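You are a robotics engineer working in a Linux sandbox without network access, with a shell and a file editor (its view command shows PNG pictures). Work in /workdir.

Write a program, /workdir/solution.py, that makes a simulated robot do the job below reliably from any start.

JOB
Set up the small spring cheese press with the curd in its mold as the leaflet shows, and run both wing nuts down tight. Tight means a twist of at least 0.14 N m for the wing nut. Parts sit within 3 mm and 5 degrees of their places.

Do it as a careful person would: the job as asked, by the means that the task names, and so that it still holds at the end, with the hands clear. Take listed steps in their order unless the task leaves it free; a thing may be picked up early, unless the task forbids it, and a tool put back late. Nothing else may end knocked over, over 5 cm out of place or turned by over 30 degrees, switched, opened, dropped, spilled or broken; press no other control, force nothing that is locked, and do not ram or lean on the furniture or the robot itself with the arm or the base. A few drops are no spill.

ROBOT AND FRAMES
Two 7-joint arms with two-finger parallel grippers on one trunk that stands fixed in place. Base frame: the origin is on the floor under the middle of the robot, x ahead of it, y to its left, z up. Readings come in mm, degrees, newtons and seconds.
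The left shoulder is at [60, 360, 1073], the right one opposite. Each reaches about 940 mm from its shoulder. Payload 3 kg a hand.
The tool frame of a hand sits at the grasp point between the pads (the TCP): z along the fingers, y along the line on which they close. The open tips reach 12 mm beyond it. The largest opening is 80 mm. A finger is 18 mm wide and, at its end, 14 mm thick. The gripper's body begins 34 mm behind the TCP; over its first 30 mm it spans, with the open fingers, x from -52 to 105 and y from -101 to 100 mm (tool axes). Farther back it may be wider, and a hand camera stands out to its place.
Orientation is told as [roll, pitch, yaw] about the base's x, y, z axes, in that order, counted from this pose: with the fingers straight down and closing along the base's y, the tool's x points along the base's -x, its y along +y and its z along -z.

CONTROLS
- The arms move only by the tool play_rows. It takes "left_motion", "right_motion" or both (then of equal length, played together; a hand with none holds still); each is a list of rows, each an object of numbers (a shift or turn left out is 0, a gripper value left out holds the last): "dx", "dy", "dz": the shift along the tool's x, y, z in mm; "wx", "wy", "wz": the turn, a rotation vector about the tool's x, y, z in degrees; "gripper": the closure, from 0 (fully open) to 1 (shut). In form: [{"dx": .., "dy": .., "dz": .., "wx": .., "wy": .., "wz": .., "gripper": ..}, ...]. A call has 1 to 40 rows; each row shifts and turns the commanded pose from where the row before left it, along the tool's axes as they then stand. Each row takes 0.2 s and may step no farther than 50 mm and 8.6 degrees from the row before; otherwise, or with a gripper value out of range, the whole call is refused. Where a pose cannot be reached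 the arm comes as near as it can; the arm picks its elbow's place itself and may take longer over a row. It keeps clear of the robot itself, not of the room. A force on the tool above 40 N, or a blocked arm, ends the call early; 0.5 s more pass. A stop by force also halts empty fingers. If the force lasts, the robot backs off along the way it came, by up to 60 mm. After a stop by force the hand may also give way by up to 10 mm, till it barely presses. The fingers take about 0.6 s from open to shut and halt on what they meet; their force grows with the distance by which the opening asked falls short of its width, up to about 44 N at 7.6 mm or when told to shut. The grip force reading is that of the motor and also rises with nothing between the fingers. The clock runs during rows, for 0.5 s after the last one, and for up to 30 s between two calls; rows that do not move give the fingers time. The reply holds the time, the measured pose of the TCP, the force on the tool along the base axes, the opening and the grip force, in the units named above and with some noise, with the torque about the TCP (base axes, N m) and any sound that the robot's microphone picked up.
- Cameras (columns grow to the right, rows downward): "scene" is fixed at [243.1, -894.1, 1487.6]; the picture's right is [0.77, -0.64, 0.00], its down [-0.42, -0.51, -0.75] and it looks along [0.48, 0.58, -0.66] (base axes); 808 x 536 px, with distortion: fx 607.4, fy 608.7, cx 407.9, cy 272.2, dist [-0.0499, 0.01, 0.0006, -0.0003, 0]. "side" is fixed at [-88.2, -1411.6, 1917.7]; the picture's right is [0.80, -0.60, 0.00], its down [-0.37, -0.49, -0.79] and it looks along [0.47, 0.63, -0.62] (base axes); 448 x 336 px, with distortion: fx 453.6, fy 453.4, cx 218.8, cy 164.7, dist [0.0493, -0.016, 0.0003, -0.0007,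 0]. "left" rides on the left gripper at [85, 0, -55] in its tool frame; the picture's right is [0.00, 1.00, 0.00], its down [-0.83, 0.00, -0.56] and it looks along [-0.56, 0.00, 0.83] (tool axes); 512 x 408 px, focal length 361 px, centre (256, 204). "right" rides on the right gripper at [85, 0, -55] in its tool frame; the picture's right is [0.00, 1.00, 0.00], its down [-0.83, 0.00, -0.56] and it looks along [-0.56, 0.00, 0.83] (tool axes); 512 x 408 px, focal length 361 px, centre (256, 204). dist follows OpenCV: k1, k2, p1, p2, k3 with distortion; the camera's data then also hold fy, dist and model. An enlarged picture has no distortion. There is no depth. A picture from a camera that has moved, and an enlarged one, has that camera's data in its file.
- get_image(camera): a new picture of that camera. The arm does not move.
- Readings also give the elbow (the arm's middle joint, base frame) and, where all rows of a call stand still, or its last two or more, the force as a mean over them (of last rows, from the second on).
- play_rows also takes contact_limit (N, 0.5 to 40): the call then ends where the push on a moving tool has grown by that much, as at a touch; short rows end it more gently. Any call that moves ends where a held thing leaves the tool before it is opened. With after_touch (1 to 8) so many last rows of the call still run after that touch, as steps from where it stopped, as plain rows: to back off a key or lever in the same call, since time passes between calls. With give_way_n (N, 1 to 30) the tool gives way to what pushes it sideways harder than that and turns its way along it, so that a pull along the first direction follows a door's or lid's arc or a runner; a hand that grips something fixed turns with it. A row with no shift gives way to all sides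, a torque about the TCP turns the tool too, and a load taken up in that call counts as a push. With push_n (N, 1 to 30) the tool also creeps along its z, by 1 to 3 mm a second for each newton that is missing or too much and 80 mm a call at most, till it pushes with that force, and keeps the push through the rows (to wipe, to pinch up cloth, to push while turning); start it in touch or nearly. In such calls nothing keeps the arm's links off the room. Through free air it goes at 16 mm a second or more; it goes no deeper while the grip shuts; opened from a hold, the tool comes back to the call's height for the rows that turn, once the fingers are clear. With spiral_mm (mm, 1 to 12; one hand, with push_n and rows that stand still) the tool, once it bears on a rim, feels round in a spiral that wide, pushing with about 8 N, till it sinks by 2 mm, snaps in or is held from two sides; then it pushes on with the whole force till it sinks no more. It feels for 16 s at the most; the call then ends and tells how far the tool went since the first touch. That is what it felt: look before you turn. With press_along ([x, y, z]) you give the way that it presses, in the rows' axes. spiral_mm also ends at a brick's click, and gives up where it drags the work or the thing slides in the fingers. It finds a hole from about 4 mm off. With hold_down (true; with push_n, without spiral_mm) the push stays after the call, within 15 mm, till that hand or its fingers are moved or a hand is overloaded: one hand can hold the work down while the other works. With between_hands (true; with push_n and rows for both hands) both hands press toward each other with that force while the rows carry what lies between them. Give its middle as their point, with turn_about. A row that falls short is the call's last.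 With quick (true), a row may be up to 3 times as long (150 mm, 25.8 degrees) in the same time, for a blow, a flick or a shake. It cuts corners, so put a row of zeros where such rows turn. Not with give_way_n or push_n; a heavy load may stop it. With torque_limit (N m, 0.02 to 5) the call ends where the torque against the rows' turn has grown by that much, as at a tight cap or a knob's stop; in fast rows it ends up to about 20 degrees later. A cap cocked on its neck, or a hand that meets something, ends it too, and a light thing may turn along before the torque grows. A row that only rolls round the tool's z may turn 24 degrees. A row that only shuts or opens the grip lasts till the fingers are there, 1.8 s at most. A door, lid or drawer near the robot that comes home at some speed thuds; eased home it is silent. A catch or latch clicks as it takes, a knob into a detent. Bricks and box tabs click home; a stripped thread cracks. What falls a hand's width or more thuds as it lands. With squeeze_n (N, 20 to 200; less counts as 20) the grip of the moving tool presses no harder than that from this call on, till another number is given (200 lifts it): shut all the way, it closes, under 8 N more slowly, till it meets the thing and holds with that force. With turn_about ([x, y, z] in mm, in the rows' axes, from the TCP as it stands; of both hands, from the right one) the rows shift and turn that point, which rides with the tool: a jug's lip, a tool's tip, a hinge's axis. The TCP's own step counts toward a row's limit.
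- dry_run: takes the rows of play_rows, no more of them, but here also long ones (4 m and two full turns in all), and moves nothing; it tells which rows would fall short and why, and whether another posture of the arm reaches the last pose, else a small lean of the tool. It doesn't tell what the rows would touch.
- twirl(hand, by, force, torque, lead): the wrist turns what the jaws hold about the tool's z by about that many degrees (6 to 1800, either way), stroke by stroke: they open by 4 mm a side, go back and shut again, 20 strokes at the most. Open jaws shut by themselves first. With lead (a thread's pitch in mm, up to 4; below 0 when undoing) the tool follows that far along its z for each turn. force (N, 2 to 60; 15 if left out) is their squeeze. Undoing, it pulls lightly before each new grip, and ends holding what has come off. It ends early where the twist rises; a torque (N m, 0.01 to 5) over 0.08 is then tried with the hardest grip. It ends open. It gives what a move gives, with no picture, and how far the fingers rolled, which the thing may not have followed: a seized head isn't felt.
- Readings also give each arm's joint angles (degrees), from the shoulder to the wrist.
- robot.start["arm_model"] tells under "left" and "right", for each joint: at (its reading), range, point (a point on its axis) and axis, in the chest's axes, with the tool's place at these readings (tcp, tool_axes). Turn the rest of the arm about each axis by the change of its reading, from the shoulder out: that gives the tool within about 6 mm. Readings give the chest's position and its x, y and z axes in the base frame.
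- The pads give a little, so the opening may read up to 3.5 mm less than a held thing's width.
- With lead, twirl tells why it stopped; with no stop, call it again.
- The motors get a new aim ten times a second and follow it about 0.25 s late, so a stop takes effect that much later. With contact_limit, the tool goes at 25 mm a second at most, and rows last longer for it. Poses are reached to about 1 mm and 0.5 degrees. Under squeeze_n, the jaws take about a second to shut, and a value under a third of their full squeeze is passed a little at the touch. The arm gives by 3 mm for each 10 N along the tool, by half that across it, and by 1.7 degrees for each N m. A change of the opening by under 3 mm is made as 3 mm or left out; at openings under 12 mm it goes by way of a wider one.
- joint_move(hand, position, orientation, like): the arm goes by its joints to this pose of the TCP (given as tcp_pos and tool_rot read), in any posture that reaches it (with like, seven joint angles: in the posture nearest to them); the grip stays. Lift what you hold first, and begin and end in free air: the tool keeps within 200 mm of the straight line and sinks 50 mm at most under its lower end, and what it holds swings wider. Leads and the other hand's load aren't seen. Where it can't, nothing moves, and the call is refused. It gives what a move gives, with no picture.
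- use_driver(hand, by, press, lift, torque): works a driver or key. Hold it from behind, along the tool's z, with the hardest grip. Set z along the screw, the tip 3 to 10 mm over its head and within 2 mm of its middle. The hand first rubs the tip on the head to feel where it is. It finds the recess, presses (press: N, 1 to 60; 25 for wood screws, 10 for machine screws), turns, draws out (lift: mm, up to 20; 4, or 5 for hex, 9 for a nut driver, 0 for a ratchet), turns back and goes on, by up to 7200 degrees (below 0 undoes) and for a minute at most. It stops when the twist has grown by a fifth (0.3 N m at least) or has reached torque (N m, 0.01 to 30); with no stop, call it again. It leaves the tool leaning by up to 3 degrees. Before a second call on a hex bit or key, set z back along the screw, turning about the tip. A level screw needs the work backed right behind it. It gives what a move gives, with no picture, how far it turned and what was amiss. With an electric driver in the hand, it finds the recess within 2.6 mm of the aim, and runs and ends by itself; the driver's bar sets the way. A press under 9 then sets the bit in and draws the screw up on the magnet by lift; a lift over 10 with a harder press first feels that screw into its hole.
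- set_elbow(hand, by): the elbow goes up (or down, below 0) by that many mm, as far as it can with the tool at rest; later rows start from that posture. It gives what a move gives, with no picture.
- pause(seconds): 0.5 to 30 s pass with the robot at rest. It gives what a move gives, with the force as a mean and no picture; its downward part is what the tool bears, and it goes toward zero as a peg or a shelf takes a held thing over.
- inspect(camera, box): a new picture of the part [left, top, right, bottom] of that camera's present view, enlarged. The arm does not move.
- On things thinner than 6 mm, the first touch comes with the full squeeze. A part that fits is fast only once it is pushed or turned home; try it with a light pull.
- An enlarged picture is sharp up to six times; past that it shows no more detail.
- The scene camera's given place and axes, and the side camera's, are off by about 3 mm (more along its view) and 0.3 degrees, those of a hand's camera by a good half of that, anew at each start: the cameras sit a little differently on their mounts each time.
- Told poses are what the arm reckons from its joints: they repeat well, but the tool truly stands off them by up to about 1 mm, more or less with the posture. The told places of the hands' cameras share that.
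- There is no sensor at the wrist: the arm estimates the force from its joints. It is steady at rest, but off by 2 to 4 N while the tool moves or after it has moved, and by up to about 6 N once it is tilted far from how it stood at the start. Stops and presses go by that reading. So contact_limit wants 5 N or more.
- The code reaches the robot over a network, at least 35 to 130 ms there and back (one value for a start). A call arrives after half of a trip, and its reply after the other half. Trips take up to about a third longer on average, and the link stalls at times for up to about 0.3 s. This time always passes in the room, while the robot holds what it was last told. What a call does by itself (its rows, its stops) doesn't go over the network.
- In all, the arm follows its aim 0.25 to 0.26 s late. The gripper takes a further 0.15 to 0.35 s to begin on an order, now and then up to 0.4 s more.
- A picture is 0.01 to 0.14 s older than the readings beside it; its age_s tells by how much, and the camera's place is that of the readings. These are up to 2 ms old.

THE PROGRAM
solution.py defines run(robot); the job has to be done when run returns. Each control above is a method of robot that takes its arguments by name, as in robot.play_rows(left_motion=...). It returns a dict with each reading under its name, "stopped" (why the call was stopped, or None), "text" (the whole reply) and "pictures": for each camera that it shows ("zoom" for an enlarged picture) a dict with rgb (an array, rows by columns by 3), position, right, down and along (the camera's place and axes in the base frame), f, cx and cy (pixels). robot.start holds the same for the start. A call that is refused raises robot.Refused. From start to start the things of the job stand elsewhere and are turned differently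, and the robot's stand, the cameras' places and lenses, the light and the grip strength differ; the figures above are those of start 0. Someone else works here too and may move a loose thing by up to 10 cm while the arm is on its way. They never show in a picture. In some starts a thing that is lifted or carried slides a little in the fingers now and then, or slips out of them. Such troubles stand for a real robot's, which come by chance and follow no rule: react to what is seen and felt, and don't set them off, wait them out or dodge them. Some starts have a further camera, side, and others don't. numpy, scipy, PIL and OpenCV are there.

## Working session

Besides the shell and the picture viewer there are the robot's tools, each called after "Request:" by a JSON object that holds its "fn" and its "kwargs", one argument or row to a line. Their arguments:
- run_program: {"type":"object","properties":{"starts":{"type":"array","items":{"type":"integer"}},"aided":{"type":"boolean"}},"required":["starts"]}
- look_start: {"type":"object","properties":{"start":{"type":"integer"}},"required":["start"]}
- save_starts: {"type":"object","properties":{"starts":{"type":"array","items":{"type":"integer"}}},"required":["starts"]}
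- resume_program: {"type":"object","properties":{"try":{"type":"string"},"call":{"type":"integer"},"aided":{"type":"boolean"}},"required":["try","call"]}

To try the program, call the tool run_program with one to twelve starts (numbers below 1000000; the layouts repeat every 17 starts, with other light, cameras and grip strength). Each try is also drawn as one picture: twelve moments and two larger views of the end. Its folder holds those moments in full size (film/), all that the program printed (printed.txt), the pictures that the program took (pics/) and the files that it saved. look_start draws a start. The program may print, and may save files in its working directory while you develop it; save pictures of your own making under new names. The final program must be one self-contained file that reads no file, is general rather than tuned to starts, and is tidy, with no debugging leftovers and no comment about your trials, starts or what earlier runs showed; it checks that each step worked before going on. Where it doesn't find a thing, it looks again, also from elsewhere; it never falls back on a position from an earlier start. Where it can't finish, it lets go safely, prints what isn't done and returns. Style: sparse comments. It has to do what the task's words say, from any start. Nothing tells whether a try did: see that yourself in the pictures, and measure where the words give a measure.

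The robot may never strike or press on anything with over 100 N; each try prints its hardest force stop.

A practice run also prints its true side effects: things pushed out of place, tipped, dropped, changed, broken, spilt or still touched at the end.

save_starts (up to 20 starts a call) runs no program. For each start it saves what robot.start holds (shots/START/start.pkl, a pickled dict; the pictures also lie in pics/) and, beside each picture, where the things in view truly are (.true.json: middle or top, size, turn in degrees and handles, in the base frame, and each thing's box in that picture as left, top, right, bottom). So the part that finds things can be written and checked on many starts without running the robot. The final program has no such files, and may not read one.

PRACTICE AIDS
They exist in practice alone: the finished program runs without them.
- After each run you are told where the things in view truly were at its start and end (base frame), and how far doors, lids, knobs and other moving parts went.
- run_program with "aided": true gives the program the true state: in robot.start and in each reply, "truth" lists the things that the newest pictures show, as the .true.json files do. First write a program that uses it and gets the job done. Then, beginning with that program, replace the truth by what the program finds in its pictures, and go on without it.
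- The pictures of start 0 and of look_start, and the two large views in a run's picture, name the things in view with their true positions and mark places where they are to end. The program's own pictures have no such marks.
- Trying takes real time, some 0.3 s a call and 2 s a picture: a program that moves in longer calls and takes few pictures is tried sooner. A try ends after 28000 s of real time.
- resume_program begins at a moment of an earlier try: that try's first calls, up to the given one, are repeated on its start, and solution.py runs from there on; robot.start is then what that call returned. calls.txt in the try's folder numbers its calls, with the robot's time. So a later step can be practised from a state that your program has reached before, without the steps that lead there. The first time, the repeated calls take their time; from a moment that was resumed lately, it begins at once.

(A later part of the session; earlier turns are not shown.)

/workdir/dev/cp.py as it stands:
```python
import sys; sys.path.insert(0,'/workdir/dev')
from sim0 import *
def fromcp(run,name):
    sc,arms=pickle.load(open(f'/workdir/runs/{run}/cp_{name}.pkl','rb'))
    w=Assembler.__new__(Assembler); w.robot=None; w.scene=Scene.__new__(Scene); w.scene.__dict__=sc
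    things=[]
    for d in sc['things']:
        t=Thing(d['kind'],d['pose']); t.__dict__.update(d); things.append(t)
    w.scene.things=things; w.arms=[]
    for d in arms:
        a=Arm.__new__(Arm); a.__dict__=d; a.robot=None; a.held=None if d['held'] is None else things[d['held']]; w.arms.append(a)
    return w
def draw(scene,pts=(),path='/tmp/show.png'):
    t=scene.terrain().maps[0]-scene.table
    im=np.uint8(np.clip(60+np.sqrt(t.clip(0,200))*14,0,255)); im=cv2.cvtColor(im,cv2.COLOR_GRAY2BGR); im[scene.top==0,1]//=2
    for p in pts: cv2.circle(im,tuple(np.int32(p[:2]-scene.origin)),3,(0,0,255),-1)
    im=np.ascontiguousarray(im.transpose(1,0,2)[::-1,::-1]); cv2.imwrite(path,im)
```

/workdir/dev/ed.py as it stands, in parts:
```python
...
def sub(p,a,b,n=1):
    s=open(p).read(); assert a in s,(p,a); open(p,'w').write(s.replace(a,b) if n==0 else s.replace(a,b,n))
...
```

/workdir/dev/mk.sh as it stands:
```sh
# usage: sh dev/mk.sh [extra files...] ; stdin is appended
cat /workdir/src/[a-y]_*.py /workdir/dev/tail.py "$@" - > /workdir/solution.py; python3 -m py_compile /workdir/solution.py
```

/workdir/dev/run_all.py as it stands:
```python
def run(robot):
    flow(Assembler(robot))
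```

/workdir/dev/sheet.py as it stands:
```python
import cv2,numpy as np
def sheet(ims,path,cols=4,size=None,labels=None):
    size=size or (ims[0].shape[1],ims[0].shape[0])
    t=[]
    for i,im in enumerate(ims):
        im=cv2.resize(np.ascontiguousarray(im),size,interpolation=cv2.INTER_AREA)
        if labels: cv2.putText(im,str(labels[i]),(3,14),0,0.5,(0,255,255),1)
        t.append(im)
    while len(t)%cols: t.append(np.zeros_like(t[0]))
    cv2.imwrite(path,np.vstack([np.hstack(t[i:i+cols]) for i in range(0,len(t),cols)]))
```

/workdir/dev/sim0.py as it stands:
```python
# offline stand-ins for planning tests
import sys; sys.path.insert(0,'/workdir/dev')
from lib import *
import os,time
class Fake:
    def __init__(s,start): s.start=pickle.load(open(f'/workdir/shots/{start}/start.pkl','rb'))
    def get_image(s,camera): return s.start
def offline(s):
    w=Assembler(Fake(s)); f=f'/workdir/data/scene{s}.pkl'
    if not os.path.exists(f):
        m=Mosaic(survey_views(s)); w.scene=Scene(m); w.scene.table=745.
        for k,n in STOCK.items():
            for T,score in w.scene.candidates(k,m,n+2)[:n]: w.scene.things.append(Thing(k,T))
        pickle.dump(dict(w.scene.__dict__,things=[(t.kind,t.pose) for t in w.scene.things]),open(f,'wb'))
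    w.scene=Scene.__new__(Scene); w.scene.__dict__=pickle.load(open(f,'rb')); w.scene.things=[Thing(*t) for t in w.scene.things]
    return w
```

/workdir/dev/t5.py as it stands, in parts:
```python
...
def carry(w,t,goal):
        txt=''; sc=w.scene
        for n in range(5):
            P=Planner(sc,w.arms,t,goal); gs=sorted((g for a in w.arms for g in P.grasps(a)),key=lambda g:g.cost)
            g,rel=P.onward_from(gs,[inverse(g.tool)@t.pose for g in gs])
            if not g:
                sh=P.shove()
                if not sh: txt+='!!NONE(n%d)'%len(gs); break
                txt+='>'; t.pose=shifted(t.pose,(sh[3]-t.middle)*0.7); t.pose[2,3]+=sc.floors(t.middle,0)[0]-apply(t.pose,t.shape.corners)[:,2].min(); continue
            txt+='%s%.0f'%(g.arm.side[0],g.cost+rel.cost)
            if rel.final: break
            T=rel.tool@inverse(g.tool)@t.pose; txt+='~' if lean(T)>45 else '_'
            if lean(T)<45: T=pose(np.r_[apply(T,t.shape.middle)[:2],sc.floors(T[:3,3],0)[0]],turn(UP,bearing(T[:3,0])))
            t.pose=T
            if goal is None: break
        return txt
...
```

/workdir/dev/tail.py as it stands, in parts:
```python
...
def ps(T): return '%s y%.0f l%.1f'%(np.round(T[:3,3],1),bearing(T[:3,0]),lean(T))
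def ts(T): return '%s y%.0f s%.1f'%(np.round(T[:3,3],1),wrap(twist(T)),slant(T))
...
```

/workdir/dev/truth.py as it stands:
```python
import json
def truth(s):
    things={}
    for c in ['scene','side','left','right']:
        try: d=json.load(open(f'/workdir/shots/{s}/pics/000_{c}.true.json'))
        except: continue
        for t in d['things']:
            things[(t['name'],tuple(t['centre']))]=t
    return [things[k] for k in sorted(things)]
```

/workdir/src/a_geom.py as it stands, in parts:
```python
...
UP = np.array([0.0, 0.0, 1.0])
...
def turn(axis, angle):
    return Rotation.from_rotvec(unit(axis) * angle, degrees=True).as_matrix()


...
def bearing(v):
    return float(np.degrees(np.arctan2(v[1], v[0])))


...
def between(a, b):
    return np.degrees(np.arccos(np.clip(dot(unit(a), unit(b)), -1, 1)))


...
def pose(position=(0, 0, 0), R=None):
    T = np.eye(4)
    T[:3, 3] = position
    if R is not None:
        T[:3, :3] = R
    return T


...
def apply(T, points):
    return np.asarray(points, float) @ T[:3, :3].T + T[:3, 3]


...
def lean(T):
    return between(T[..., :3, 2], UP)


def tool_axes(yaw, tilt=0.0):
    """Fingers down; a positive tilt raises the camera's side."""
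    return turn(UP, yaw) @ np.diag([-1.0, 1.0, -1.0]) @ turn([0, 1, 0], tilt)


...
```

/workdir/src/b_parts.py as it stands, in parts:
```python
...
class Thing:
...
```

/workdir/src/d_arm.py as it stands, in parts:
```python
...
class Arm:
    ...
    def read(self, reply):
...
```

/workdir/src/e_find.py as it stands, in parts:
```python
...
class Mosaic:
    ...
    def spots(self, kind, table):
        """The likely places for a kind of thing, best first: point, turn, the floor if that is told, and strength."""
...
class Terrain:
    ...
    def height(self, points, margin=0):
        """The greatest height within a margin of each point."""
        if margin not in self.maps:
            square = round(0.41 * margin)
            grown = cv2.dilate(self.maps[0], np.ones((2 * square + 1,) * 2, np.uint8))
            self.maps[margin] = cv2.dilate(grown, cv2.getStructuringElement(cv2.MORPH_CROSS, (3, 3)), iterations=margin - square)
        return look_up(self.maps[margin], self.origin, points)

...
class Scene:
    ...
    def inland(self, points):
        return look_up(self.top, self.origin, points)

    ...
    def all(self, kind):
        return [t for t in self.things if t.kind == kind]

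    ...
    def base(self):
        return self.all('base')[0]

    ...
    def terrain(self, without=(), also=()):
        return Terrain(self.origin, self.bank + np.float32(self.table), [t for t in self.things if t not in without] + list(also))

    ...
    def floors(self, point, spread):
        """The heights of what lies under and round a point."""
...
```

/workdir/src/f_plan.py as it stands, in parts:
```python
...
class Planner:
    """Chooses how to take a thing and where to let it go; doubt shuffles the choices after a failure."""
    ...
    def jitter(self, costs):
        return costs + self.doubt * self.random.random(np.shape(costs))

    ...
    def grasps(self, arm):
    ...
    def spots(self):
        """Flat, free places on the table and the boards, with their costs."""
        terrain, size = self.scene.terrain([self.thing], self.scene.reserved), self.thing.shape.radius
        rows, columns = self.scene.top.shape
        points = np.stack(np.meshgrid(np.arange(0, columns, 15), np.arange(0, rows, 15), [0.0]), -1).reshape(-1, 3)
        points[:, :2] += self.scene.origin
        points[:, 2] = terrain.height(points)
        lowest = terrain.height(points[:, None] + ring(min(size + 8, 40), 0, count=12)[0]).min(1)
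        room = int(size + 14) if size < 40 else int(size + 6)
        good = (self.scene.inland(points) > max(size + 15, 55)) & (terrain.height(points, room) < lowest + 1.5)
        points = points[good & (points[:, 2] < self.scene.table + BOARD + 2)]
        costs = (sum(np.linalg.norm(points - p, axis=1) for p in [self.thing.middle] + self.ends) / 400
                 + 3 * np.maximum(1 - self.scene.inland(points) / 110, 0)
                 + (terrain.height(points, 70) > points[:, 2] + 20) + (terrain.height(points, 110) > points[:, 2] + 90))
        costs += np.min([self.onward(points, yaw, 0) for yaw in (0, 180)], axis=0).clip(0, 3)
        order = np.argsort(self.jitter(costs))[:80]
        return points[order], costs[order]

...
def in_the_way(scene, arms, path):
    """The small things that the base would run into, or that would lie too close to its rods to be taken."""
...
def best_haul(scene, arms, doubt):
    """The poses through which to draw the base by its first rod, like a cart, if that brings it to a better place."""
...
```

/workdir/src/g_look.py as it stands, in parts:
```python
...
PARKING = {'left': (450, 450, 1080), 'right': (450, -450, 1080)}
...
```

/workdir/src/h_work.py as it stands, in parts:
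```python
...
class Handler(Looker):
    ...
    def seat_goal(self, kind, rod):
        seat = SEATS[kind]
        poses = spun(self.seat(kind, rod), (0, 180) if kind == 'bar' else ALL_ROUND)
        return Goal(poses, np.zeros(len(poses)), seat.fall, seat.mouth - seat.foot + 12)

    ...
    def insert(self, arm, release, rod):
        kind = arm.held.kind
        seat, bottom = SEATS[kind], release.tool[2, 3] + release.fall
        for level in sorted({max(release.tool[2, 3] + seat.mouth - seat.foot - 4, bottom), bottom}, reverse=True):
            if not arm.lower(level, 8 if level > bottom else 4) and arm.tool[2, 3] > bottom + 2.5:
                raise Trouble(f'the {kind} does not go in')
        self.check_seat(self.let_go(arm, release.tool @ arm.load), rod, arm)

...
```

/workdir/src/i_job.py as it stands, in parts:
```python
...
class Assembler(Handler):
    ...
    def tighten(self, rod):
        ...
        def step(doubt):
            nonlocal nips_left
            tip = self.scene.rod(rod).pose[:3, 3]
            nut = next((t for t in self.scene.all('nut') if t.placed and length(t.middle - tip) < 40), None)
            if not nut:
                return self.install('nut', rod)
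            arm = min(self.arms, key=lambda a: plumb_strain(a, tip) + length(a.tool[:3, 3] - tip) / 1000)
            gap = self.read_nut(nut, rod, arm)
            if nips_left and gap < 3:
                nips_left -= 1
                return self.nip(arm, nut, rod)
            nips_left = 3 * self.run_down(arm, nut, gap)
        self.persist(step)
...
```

```bash
cd /workdir; cat src/e_find.py; cat dev/lib.py dev/ed.py; grep -h "twist at the wrist" runs/025_start2/log.txt | cut -c130-600
```

```text
# ---------------------------------------------------------------- finding things

def likeness(kind, tones):
    mean, spread = COLOURS[kind]
    return np.exp(-0.5 * (((tones - np.float32(mean)) / np.float32(spread)) ** 2).sum(-1))


def colour_overlap(kind, T, views):
    """How well the patch of a kind's colour matches the outline of the thing."""
    if kind not in COLOURS:
        return 1.0
    shape, back = SHAPES[kind], inverse(T)
    middle = apply(T, shape.middle)
    grid = np.stack(np.meshgrid(*2 * [np.linspace(-1.25, 1.25, 28)]), -1).reshape(-1, 2) * shape.radius
    both, either = 0.0, 1e-6
    for view in views:
        points = middle + grid @ view.camera[:3, :2].T
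        pixels = view.project(points)
        keep = view.inside(pixels) & ~view.covered(points)
        if keep.any():
            beyond = points[keep] + 2 * shape.radius * unit(points[keep] - view.eye)
            inside = shape.hides(apply(back, beyond), apply(back, view.eye), 0.0)
            coloured = np.minimum(likeness(kind, sample(view.tones, pixels[keep][None])[0]) / 0.15, 1)
            both, either = both + np.minimum(inside, coloured).sum(), either + np.maximum(inside, coloured).sum()
    return both / either


def distance_inside(mask):
    return cv2.distanceTransform(mask.astype(np.uint8), cv2.DIST_L2, 5)


def look_up(grid, origin, points):
    x, y = np.moveaxis(points[..., :2] - origin + 0.5, -1, 0).astype(int)
    return grid[np.clip(y, 0, grid.shape[0] - 1), np.clip(x, 0, grid.shape[1] - 1)]


class Mosaic:
    """Plumb views laid together on level planes, one cell to the mm."""

    def __init__(self, views):
        self.views = views
        eyes = np.array([v.eye[:2] for v in views])
        self.origin = eyes.min(0) - 170
        self.size = (eyes.max(0) + 170 - self.origin).astype(int)
        self.trust = [self.weights(v) for v in views]
        self.layers = {}

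    @staticmethod
    def weights(view):
        pixels = np.stack(np.meshgrid(*(np.arange(4, n, 8) for n in view.size)), -1)
        clear = ~view.covered(view.on_level(pixels.reshape(-1, 2), view.eye[2] - 300), 4.0).reshape(pixels.shape[:2])
        weight = clear * np.exp(-((pixels - view.centre) ** 2).sum(-1) / (0.42 * view.f) ** 2)
        weight[[0, -1]] = weight[:, [0, -1]] = 0
        return cv2.resize(weight.astype(np.float32), tuple(view.size))

    def flatten(self, view, image, z, cell=1):
        corners = np.float32([[0, 0], [1, 0], [1, 1], [0, 1]]) * view.size
        target = (view.on_level(corners, z)[:, :2] - self.origin) / cell
        H = cv2.getPerspectiveTransform(np.float32(corners), np.float32(target))
        return cv2.warpPerspective(image, H, tuple(self.size // cell))

    def layer(self, z):
        """Mean colours and mean edge directions (as doubled angles) at a height."""
        z = round(z)
        if z not in self.layers:
            total, weights, ones = 0.0, 0.005, np.ones(3, np.float32)
            for view, trust in zip(self.views, self.trust):
                tones, weight = self.flatten(view, view.tones, z), self.flatten(view, trust, z)[..., None]
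                gx, gy = (cv2.Sobel(cv2.GaussianBlur(tones, (0, 0), 0.8), cv2.CV_32F, d, 1 - d) for d in (1, 0))
                power = (gx * gx + gy * gy) @ ones + 0.08
                edges = [(gx * gx - gy * gy) @ ones / power, 2 * gx * gy @ ones / power]
                total, weights = total + weight * np.dstack([tones] + edges), weights + weight
            self.layers[z] = total / weights
        return self.layers[z]

    def sharpest_level(self, levels):
        """The height at which the views agree best."""
        details = [cv2.GaussianBlur(v.tones[..., 0], (0, 0), 1.5) - cv2.GaussianBlur(v.tones[..., 0], (0, 0), 5)
                   for v in self.views]
        details = [np.tanh(d / 0.02) * np.sqrt(t) for d, t in zip(details, self.trust)]

        def agreement(z):
            flat = np.array([self.flatten(v, d, z, 3) for v, d in zip(self.views, details)])
            return (flat.sum(0) ** 2).sum() / (flat ** 2).sum()
        return max(levels, key=agreement)

    def table_top(self, table):
        """How far each cell lies inside the wooden top, clear of floor, leaflet and cloth."""
        tones = cv2.blur(self.layer(table + BOARD)[..., :3], (5, 5))
        wood = (np.abs(tones) < [0.75, 0.2, 0.24]).all(-1) & (tones @ [-1, 3, 0] < 0.65) & tones.any(-1)
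        wood = np.pad(cv2.medianBlur(wood.astype(np.uint8), 15), 60)
        closed = (distance_inside(distance_inside(wood == 0) < 55) > 55).astype(np.uint8)
        cv2.floodFill(closed, None, (0, 0), 2)
        top = (closed != 2)[60:-60, 60:-60].astype(np.uint8)
        cold = cv2.medianBlur(((tones[..., 1] < -0.2) | (tones[..., 2] < -0.2)).astype(np.uint8), 7)
        for patch in cv2.findContours(cold, cv2.RETR_EXTERNAL, cv2.CHAIN_APPROX_SIMPLE)[0]:
            if patch[:, 0, 0].max() > self.size[0] - 12 and len(patch) > 20:
                cv2.fillConvexPoly(top, cv2.convexHull(patch), 0)
        return distance_inside(top)

    def by_colour(self, kind, z):
        like = np.clip(likeness(kind, self.layer(z)[..., :3]) / 0.3 - 0.4, 0, 1)
        size = SHAPES[kind].radius
        return cv2.GaussianBlur(like, (0, 0), size / 2) - cv2.GaussianBlur(like, (0, 0), size * 1.2)

    def by_edges(self, kind, z, yaw):
        shape = SHAPES[kind]
        cell = 1 + int(shape.radius / 45)
        edges = cv2.resize(self.layer(z)[..., 3:], None, fx=1 / cell, fy=1 / cell, interpolation=cv2.INTER_AREA)
        points, tangents = shape.edges(2000 * UP)
        top = np.abs(points[:, 2] - RIMS[kind][0]) < 2
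        points, tangents = (a[top] @ turn(UP, yaw).T for a in (points, tangents))
        half = int(np.abs(points[:, :2]).max() / cell) + 3
        kernel = np.zeros((2 * half + 1, 2 * half + 1, 2), np.float32)
        doubled = 2 * np.arctan2(tangents[:, 0], -tangents[:, 1])
        x, y = np.round(points[:, :2] / cell + half).astype(int).T
        np.add.at(kernel, (y, x), np.c_[np.cos(doubled), np.sin(doubled)] / len(points))
        kernel = cv2.GaussianBlur(kernel, (0, 0), 0.6)
        match = sum(cv2.filter2D(edges[..., i], -1, kernel[..., i], borderType=cv2.BORDER_CONSTANT) for i in (0, 1))
        return cv2.resize(match, tuple(self.size))

    def spots(self, kind, table):
        """The likely places for a kind of thing, best first: point, turn, the floor if that is told, and strength."""
        shape = SHAPES[kind]
        rim, floors = RIMS.get(kind, (0, []))
        yaws = [0] if shape.round else range(-180, 0, 3)
        maps = [((self.by_edges(kind, table + floor + rim, yaw), table + floor + rim, yaw, table + floor)
                 for floor in floors for yaw in yaws)]
        if kind in COLOURS:
            z = table + 6 + 0.6 * shape.height
            maps.append([(self.by_colour(kind, z), z, 0, None)])
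        gap = int(min(0.8 * shape.radius, 40))
        peaks = []
        for strength, z, yaw, floor in itertools.chain(*maps):
            highest = strength == cv2.dilate(strength, np.ones((gap, gap), np.uint8))
            for y, x in np.argwhere(highest & (strength > 0.1)):
                peaks.append((-strength[y, x], np.r_[self.origin + [x, y], z], yaw, floor))
        kept = []
        for strength, point, yaw, floor in sorted(peaks, key=lambda p: p[0]):
            if all(length((point - other)[:2]) > gap for other in kept):
                kept.append(point)
                yield point, yaw, floor, -strength


def colour_middle(kind, point, views):
    """The middle of the patch of a kind's colour near a point."""
    reach = 1.6 * SHAPES[kind].radius
    cells = point + np.stack(np.meshgrid(*2 * [np.linspace(-reach, reach, 41)], [0]), -1).reshape(-1, 3)
    like = np.mean([np.clip(likeness(kind, sample(v.tones, v.project(cells)[None])[0]) / 0.3 - 0.4, 0, 1) for v in views], axis=0)
    for _ in range(4):
        weight = like ** 2 * np.exp(-((cells - point) ** 2).sum(1) / (0.8 * reach) ** 2) + 1e-6
        point = weight @ cells / weight.sum()
    return point


def resting_poses(kind, point, floors, yaw=0.0):
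    """The ways in which a thing may rest with its middle over a point."""
    shape = SHAPES[kind]
    for tilt, floor in itertools.product(LEANS.get(kind, [0]), floors):
        if kind not in LEANS or (shape.round and tilt % 180 == 0):
            yaws = [yaw]
        else:
            yaws = range(0, 360 if tilt % 180 else 180, 30 if tilt > 45 or not shape.round else 60)
        for R in (turn(UP, y) @ turn([1, 0, 0], tilt) for y in yaws):
            position = np.r_[point[:2], 0] - R @ shape.middle
            position[2] = floor - (shape.corners @ R.T)[:, 2].min() if tilt else floor
            yield pose(position, R)


def identify(kind, starts, views, coarsest=3.0):
    """The best pose of a thing from several guesses, and how well the pictures bear it out."""
    def merit(fit):
        return max(fit.gain, 0.01) * colour_overlap(kind, fit.pose, views) * (1.15 if lean(fit.pose) < 45 else 1)
    pixel = min(v.depth(starts[0][:3, 3]) / v.f for v in views)
    scales = [s for s in (3.0, 2.0, 1.2, 0.7, 0.4, 0.25) if 0.6 * pixel < s <= coarsest]
    loose = (8, 8, 0.02 if kind == 'base' else 3, 0.001, 0.001, 12) if kind in PLATFORMS else (8, 8, 3, 8, 8, 12)
    loose = np.multiply(loose, coarsest / 3)
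    best = best_fit([Fit(SHAPES[kind], T, views, loose) for T in starts], scales, merit)
    return best.pose, best.score * colour_overlap(kind, best.pose, views) ** 0.5


class Terrain:
    """The height of everything on the table, one cell to the mm."""

    def __init__(self, origin, ground, things):
        tops = np.zeros_like(ground)
        for corners in sorted((apply(t.pose, s.corners) for t in things for s in t.shape.solids), key=lambda c: c[:, 2].max()):
            outline = cv2.convexHull(np.int32(16 * (corners[:, :2] - origin)))
            cv2.fillConvexPoly(tops, outline, float(corners[:, 2].max()), shift=4)
        self.origin, self.maps = origin, {0: np.maximum(tops, ground)}

    def height(self, points, margin=0):
        """The greatest height within a margin of each point."""
        if margin not in self.maps:
            square = round(0.41 * margin)
            grown = cv2.dilate(self.maps[0], np.ones((2 * square + 1,) * 2, np.uint8))
            self.maps[margin] = cv2.dilate(grown, cv2.getStructuringElement(cv2.MORPH_CROSS, (3, 3)), iterations=margin - square)
        return look_up(self.maps[margin], self.origin, points)

    def gap(self, points, margin):
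        return (points[..., 2] - self.height(points, margin)).min(-1)

    def headroom(self, arm, tools, widths, margin=0):
        """How far each tool pose could sink before the hand or the arm met something."""
        tips, links = np.vstack([fingers(round(w)).skin(4) for w in widths]), arm.links(tools)
        return np.min([self.gap(apply_all(tools, tips), 2 + margin), self.gap(apply_all(tools, PALM.skin(12)), 7 + margin) - 2,
                       self.gap(links, 35) - 58, self.gap(links, 60) - 30], axis=0)


class Scene:
    """What is known to stand on the table."""

    def __init__(self, mosaic):
        self.things, self.reserved = [], []
        self.table = float(mosaic.sharpest_level(range(650, 850, 3))) - BOARD
        self.origin, self.top = mosaic.origin, mosaic.table_top(self.table)
        # The leaflet and whatever else lies beyond the bare top count as a steep bank.
        behind = np.arange(self.top.shape[1]) > np.argwhere(self.top > 0)[:, 1].mean()
        self.bank = np.float32(np.minimum(2.5 * distance_inside(self.top == 0), 200) * behind)

    def inland(self, points):
        return look_up(self.top, self.origin, points)

    def on_table(self, T):
        return pose(np.r_[T[:2, 3], self.table], turn(UP, bearing(T[:3, 0])))

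    def all(self, kind):
        return [t for t in self.things if t.kind == kind]

    def loose(self, kind):
        return [t for t in self.all(kind) if not t.placed]

    def count_placed(self, kind):
        return sum(t.placed for t in self.all(kind))

    @property
    def base(self):
        return self.all('base')[0]

    def rod(self, index):
        return Thing('rod', self.base.pose @ pose([*RODS[index], ROD_TOP]))

    def move_press(self, move):
        for thing in self.things:
            if thing.placed or thing.kind == 'base':
                thing.pose = move @ thing.pose

    def terrain(self, without=(), also=()):
        return Terrain(self.origin, self.bank + np.float32(self.table), [t for t in self.things if t not in without] + list(also))

    def covers(self, point, without=()):
        return [(t.shape, t.pose, -0.8) for t in self.things
                if t not in without and length(t.middle - point) < t.shape.radius + 90]

    def floors(self, point, spread):
        """The heights of what lies under and round a point."""
        column = np.r_[point[:2], self.table] + np.vstack([np.zeros((1, 3)), ring(spread, 0, count=8)[0]])
        heights = np.full(len(column), self.table)
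        for thing in self.things:
            if thing.kind in PLATFORMS:
                top = thing.pose[2, 3] + RIMS[thing.kind][0]
                heights[thing.distance(column + (top - 6 - self.table) * UP) < 0] = top
        return heights

    def candidates(self, kind, mosaic, count):
        """Poses and scores of things of a kind that are not known yet, best first."""
        shape = SHAPES[kind]
        free = (spot for spot in mosaic.spots(kind, self.table)
                if self.inland(spot[0]) > 6 and not any(t.claims(kind, spot[0]) for t in self.things))
        found = []
        for point, yaw, floor, strength in itertools.islice(free, count):
            views = sorted((v for v in mosaic.views if v.sees(point)), key=lambda v: length((v.eye - point)[:2]))
            if views:
                floors = [floor] if floor else np.unique(self.floors(point, 0.6 * shape.radius))
                T, score = identify(kind, list(resting_poses(kind, point, floors, yaw)), views[:3 if shape.radius < 60 else 5])
                found.append((score * strength, T, score))
        return [f[1:] for f in sorted(found, key=lambda f: -f[0])]
import glob,sys,pickle
sys.path.insert(0,'/workdir/dev')
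for _f in sorted(glob.glob('/workdir/src/[a-y]_*.py')): exec(compile(open(_f).read(),_f,'exec'))
from sheet import sheet
def mkview(c,covers=()):
    cam=pose(c['position'],Rotation.from_matrix(np.c_[c['right'],c['down'],c['along']]).as_matrix())
    return View(c['rgb'],cam,c['f'],(c['cx']-0.5,c['cy']-0.5),covers)
def overlay(v,items,shift=(0,0),k=1):
    im=v.rgb[...,::-1].copy()
    if k!=1: im=cv2.resize(im,None,fx=k,fy=k,interpolation=cv2.INTER_CUBIC)
    for shape,T in items:
        P,u,n=v.outline(shape,T)
        if not len(P): continue
        u=u+np.array(shift)*(v.f/v.depth(P))[:,None]
        for a in (u+0.5)*k-0.5: cv2.circle(im,(int(a[0]*16),int(a[1]*16)),16,(0,255,0),-1,cv2.LINE_AA,4)
    return im
def unpack(d): return View(d['rgb'],d['camera'],d['f'],d['centre'],[(fingers(round(d["width"])),d['tool'],0.7)])
from truth import truth
KIND={'cheese mold':'mold','drained curd':'curd','maple follower':'follower','oak crossbar':'bar','press spring':'spring','spring cup':'cup','spring press base':'base','walnut pusher':'pusher','whey dish':'dish','wide washer':'washer','wing nut':'nut','cheese mold board':'mold board','curd board':'curd board'}
def unpack2(p,mount):
    tool=p['camera']@inverse(CAMERA)
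    return View(p['rgb'],shifted(p['camera'],tool[:3,:3]@mount),p['f'],p['centre'],[(fingers(round(p["width"])),tool,0.7)])
def survey_views(s):
    d=pickle.load(open(f'/workdir/data/s{s}.pkl','rb'))
    return [unpack2(p,d['mount'][p['side']]) for p in d['survey']]
def unpackv(p):
    cov=[(SHAPES[k] if isinstance(k,str) else fingers(round(k)),T,m) for k,T,m in p['covers']]
    return View(cv2.imdecode(p['png'],1),p['camera'],p['f'],p['centre'],cov)
def load(path):
    d=pickle.load(open(path,'rb')); d['views']=[unpackv(v) for v in d['views']]; return d
def ps(T): return '%s y%.0f l%.1f'%(np.round(T[:3,3],1),bearing(T[:3,0]),lean(T))
def ts(T): return '%s y%.0f s%.1f'%(np.round(T[:3,3],1),wrap(twist(T)),slant(T))
np.set_printoptions(precision=2,suppress=True,linewidth=200)
import os
os.chdir('/workdir')
def sub(p,a,b,n=1):
    s=open(p).read(); assert a in s,(p,a); open(p,'w').write(s.replace(a,b) if n==0 else s.replace(a,b,n))
def cut(p,a,b,new):
    s=open(p).read(); i=s.index(a); j=s.index(b,i) if b else len(s); open(p,'w').write(s[:i]+new+s[j:])
import glob
A,B,C,D,E,F,G,H,I=sorted(glob.glob('src/[a-i]_*.py'))
 5, 43, -25] ['fingers rolled: 2.0', 'strokes: 2', 'stopped: the twist at the wrist rose to the torque asked for']
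```

```bash
cd /workdir; sh dev/mk.sh < dev/run_all.py; (python3 dev/t5.py 0 1 2 3 4 5 6 7 8 > /tmp/a.txt 2>&1 &  python3 dev/t5.py 9 10 11 12 13 14 15 16 > /tmp/b.txt 2>&1; wait); cat /tmp/a.txt /tmp/b.txt
```

```text
0 [ 733.5 -180.7  745. ] y-54 (nut:r5~) (nut:r5_) dis:l12_r2 fol:r6_r1 nut:r6_r2
1 [ 683.  -101.8  745. ] y-7 (nut:l3~) (nut:r4_) spr:l3~l5 nut:r3_r1 nut:>r6_r2
2 [ 693.9 -175.1  745. ] y4 (nut:r6_) nut:r4~r5_r2 nut:l2_r2
3 [ 715.9 -178.3  745. ] y-40 (nut:r4~) (nut:r5_) dis:l4_r1 pus:r7_r1 nut:r4_r2 nut:r4~r5_r2
4 [ 705.2 -163.1  745. ] y-10 (nut:>r8_) pus:r6_r1 cup:r5~r4 nut:r5_r2
5 [ 713.4 -164.1  745. ] y-10 (nut:l5~) (nut:l6_) pus:r7_r1 nut:>r5_r2
6 [ 710.7 -169.3  745. ] y-14 (nut:r3~) (nut:r4_) spr:l5~r6 nut:r4~r5_r2
7 [ 661.7 -120.2  745. ] y-34 (nut:l4~) (nut:l5_) pus:r5_r1 nut:>r4~r5_r1
8 [ 704.6 -178.2  745. ] y-52 (nut:r4~) (nut:r5_) (nut:r3_) fol:r5_r1 pus:r6_r1 nut:r5_r2 nut:r4~r5_r2
9 [ 709.4 -177.   745. ] y-20 (nut:r7~) (nut:r5_) pus:r7_r1 nut:r5_r2 nut:>r5_r2
10 [ 709.1 -173.7  745. ] y-19 (nut:>r3~) (nut:l3~) (nut:r3~) (nut:l3~) (nut:r3~) (nut:l3~) (nut:r3~) (nut:l3~) nut:r3~r3~r3~r3~r3~ nut:r5_r2
11 [ 730.1 -142.7  745. ] y-16 (nut:>l4~) (nut:l5_) pus:r5_r1 nut:>r6~r6_r2
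12 [ 727.3 -148.9  745. ] y-22 (nut:l5_) pus:r7_r1 nut:>r6_r1
13 [ 673.9 -197.5  745. ] y2 (nut:r7_) pus:r6_r1 spr:r2~r5 nut:r4~r5_r2
14 [ 684.1 -101.1  745. ] y-8 (nut:r5~) (nut:r7_) spr:r4~r5
15 [ 712.2 -187.   745. ] y-30 (nut:r5_) dis:>>!!NONE(n38) nut:r3_r1 nut:r5_r2
16 [ 709.3 -125.9  745. ] y19 (nut:>l4_) spr:r3~r5 nut:r3~r5_r1
```

```bash
cd /workdir; cat > /tmp/t.py <<'X'
import sys; sys.path.insert(0,'/workdir/dev')
from cp import *
for s,kind in((10,'nut'),(15,'dish')):
    w=offline(s); sc=w.scene
    for a in w.arms: a.tool=a.aim=pose(PARKING[a.side],tool_axes(0))
    p=best_haul(sc,w.arms,0); print(s,'haul',ps(p[0]),ps(p[-1]))
    for t in sc.things: print('  ',t.kind,np.round(t.middle),'l%.0f'%lean(t.pose),'x-axis %.0f'%between(t.pose[:3,0],UP),'zb %.0f'%bearing(t.pose[:3,2]))
    if s==15: sc.base.pose=p[-1]
    else: sc.reserved=[Thing('base',T) for T in p]
    t=sc.all(kind)[0] if s==15 else next(in_the_way(sc,w.arms,sc.reserved))
    P=Planner(sc,w.arms,t,w.seat_goal(kind,None) if s==15 else None)
    gs=sorted((g for a in w.arms for g in P.grasps(a)),key=lambda g:g.cost)
    print(len(gs),len(P.spots[0]))
    for g in gs[:10]: print(g.arm.side,'%.1f'%g.cost,ts(g.tool),g.width)
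    draw(sc,P.spots[0],'/tmp/s%d.png'%s)
a,b=cv2.imread('/tmp/s10.png'),cv2.imread('/tmp/s15.png'); cv2.imwrite('/tmp/show.png',np.vstack([a,b]))
X
python3 /tmp/t.py
```

```text
10 haul [ 795.1 -231.3  745. ] y16 l0.0 [ 709.1 -173.7  745. ] y-19 l0.0
   curd board [ 760. -466.  759.] l0 x-axis 90 zb 44
   mold board [759.  85. 757.] l0 x-axis 90 zb -11
   base [ 795. -231.  824.] l0 x-axis 90 zb 105
   bar [ 755. -466.  776.] l0 x-axis 90 zb 146
   dish [798. 167. 769.] l2 x-axis 90 zb 92
   mold [800.  15. 788.] l0 x-axis 90 zb -175
   curd [ 840. -386.  779.] l3 x-axis 87 zb 157
   follower [ 900. -563.  769.] l17 x-axis 97 zb 0
   pusher [ 929. -438.  761.] l1 x-axis 90 zb -140
   cup [623. 136. 750.] l2 x-axis 91 zb 51
   cup [ 708. -375.  764.] l1 x-axis 89 zb -152
   washer [ 684. -496.  768.] l4 x-axis 91 zb -75
   washer [684.  55. 766.] l2 x-axis 88 zb 179
   nut [686. -56. 751.] l96 x-axis 108 zb -103
   nut [ 641. -582.  767.] l86 x-axis 86 zb 136
   spring [ 729. -619.  762.] l0 x-axis 90 zb -131
   spring [896. 132. 761.] l4 x-axis 91 zb -81
0 80
15 haul [ 817.3 -197.8  745. ] y-78 l0.0 [ 712.2 -187.   745. ] y-30 l0.0
   curd board [ 760. -464.  757.] l0 x-axis 90 zb -12
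   mold board [764.  86. 758.] l0 x-axis 90 zb -47
   base [ 817. -198.  824.] l0 x-axis 90 zb -71
   bar [ 754. -464.  776.] l1 x-axis 90 zb 6
   dish [835. 187. 768.] l1 x-axis 90 zb 45
   mold [781.  47. 789.] l1 x-axis 89 zb -135
   curd [ 839. -385.  777.] l2 x-axis 88 zb 148
   follower [ 922. -422.  761.] l1 x-axis 90 zb -67
   pusher [ 818. -482.  772.] l1 x-axis 91 zb 3
   cup [ 658. -382.  763.] l1 x-axis 91 zb 66
   cup [752. 199. 766.] l8 x-axis 82 zb -164
   washer [ 685. -494.  768.] l2 x-axis 88 zb 139
   washer [689.  56. 767.] l6 x-axis 85 zb -156
   nut [ 631. -611.  754.] l91 x-axis 89 zb -155
   nut [ 651. -122.  754.] l93 x-axis 90 zb -102
   spring [753. 141. 773.] l2 x-axis 89 zb -125
   spring [ 618. -552.  753.] l95 x-axis 90 zb -1
70 80
left 1.5 [801.1 154.5 781.8] y-45 s4.0 2
left 1.5 [800.7 154.9 781.8] y-45 s8.0 2
left 1.6 [833.7 234.4 781. ] y-0 s7.6 2
left 1.6 [800.4 155.2 781.7] y-45 s12.0 2
left 1.6 [793.9 163.9 781.8] y-60 s0.6 2
left 1.6 [822.  232.7 781.1] y15 s3.5 2
left 1.6 [833.2 234.4 780.9] y0 s11.6 2
left 1.6 [800.  155.5 781.6] y-45 s16.0 2
left 1.7 [811.2 228.1 781.2] y30 s0.6 2
left 1.7 [789.4 174.8 781.7] y-75 s3.8 2Traceback (most recent call last):
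  File "/tmp/t.py", line 16, in <module>
    a,b=cv2.imread('/tmp/s10.png'),cv2.imread('/tmp/s15.png'); cv2.imwrite('/tmp/show.png',np.vstack([a,b]))
                                                                                           ~~~~~~~~~^^^^^^^
    return _nx.concatenate(arrs, 0, dtype=dtype, casting=casting)
           ~~~~~~~~~~~~~~~^^^^^^^^^^^^^^^^^^^^^^^^^^^^^^^^^^^^^^^
ValueError: all the input array dimensions except for the concatenation axis must match exactly, but along dimension 1, the array at index 0 has size 1210 and the array at index 1 has size 1209
```

View /tmp/show.png

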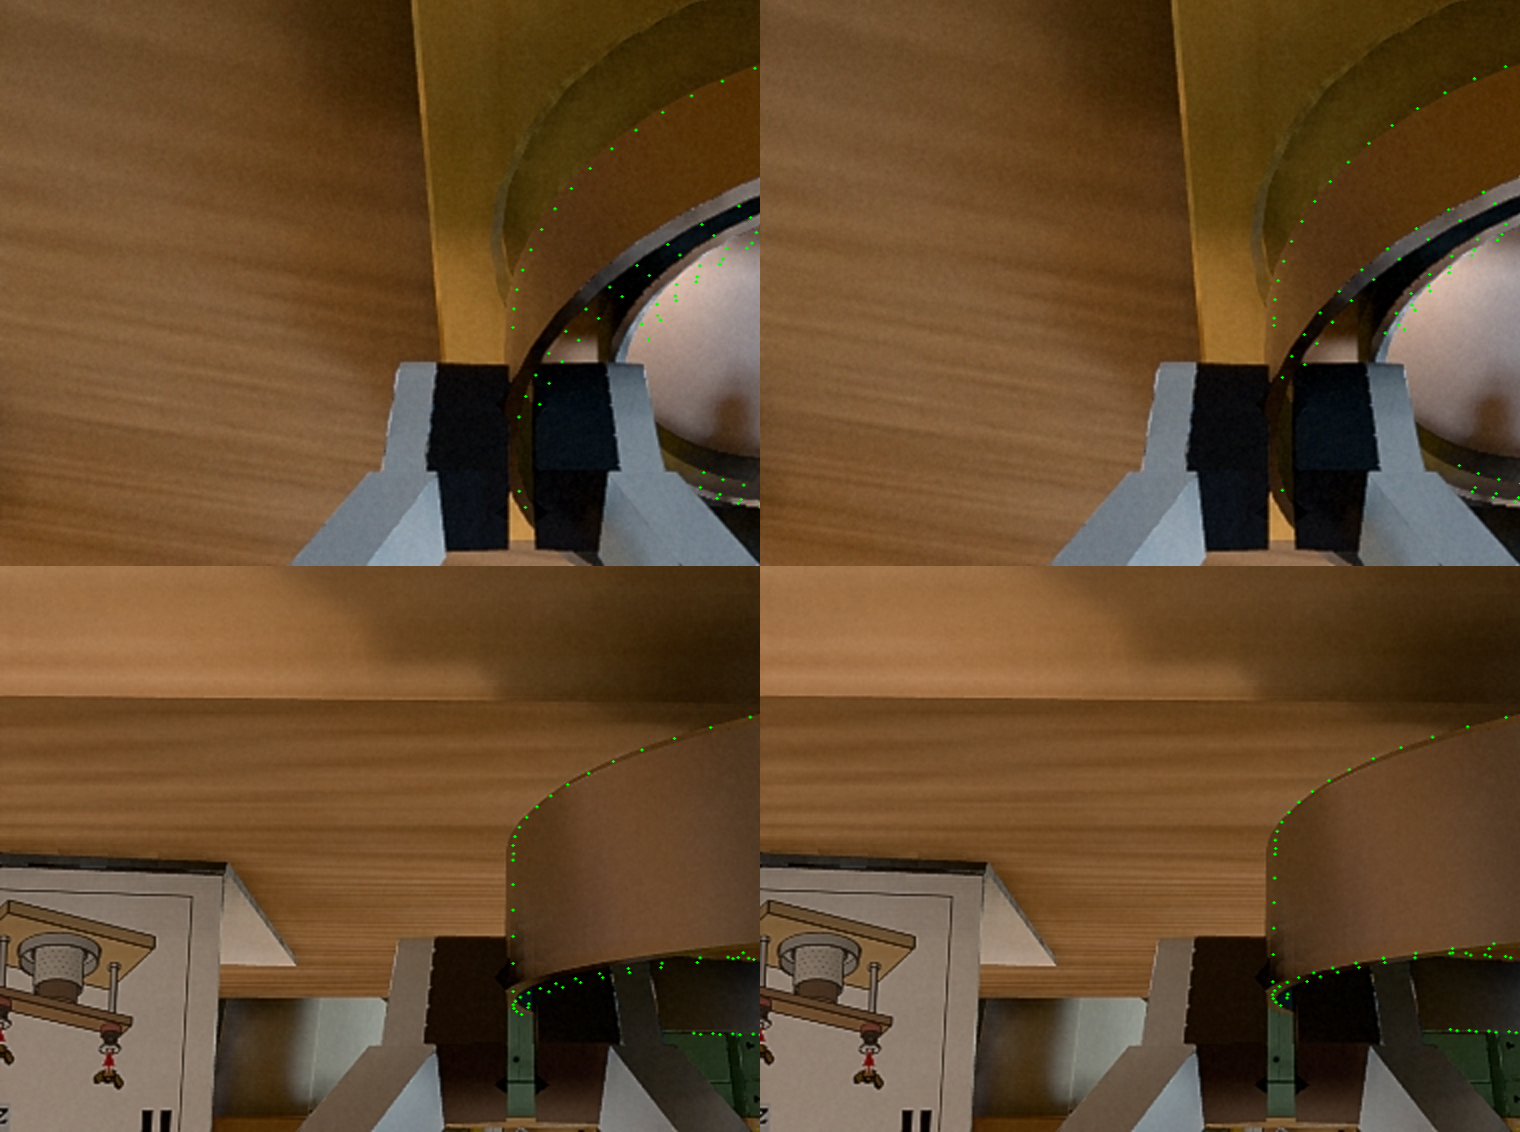

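```bash
cd /workdir; cat > /tmp/e.py <<'X'
exec(open('/workdir/dev/ed.py').read())
sub(F,"np.arange(0, columns, 15), np.arange(0, rows, 15)","np.arange(0, columns, 12), np.arange(0, rows, 12)")
sub(F,"""        room = int(size + 14) if size < 40 else int(size + 6)
        good = (self.scene.inland(points) > max(size + 15, 55)) & (terrain.height(points, room) < lowest + 1.5)
""","""        room, inland = (int(size + 14), 55) if size < 45 else (int(size + 5), 0.8 * size)
        good = (self.scene.inland(points) > inland) & (terrain.height(points, room) < lowest + 1.5)
""")
sub(F,"order = np.argsort(self.jitter(costs))[:80]","order = np.argsort(self.jitter(costs))[:120]")
sub(I,"nips_left = 3 * self.run_down","nips_left = 6 * self.run_down")
sub('dev/t5.py',"            t.pose=T\n","""            else:
                R=turn(UP,bearing(T[:3,2])+90)@turn([1,0,0],90); m=apply(T,t.shape.middle); T=pose(m-R@t.shape.middle,R); T[2,3]+=sc.floors(m,0)[0]-apply(T,t.shape.corners)[:,2].min()
            t.pose=T
""")
X
python3 /tmp/e.py; (python3 dev/t5.py 0 3 5 8 > /tmp/a.txt 2>&1 &  python3 dev/t5.py 9 10 11 15 > /tmp/b.txt 2>&1; wait); cat /tmp/a.txt /tmp/b.txt
```

```text
0 [ 733.5 -180.7  745. ] y-54 (nut:r5~) (nut:r5_) dis:l5_r1 fol:r6_r1 nut:r5_r2 nut:r6_r1
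3 [ 715.9 -178.3  745. ] y-40 (nut:r4~) (nut:r5_) dis:l4_r1 pus:r7_r1 nut:r3_l2 nut:r4~r5_r1
5 [ 713.4 -164.1  745. ] y-10 (nut:l4~) (nut:l5_) pus:r7_r1 nut:>r5_r2
8 [ 704.6 -178.2  745. ] y-52 (nut:l4~) (nut:r5_) (nut:r3_) fol:r5_r1 pus:r6_r1 nut:>r1 nut:r4~r5_r2
9 [ 709.4 -177.   745. ] y-20 (nut:r7~) (nut:r5_) pus:r7_r1 nut:>r5_r2
10 [ 709.1 -173.7  745. ] y-19 (nut:>r3~) (nut:l5_) nut:r5_r2
11 [ 730.1 -142.7  745. ] y-16 (nut:>r3~) (nut:l5_) pus:r5_r1 nut:>r6~r5_r2
15 [ 712.2 -187.   745. ] y-30 (nut:r5_) dis:l5_r1 nut:r5_r2
```

```bash
cd /workdir; du -sh runs runs/025_start2 runs/024_start2; df -h . | tail -1; sh dev/mk.sh < dev/run_all.py
```

```text
1.6G	runs
/dev/vda        252G  3.3G   78G   5% /
```

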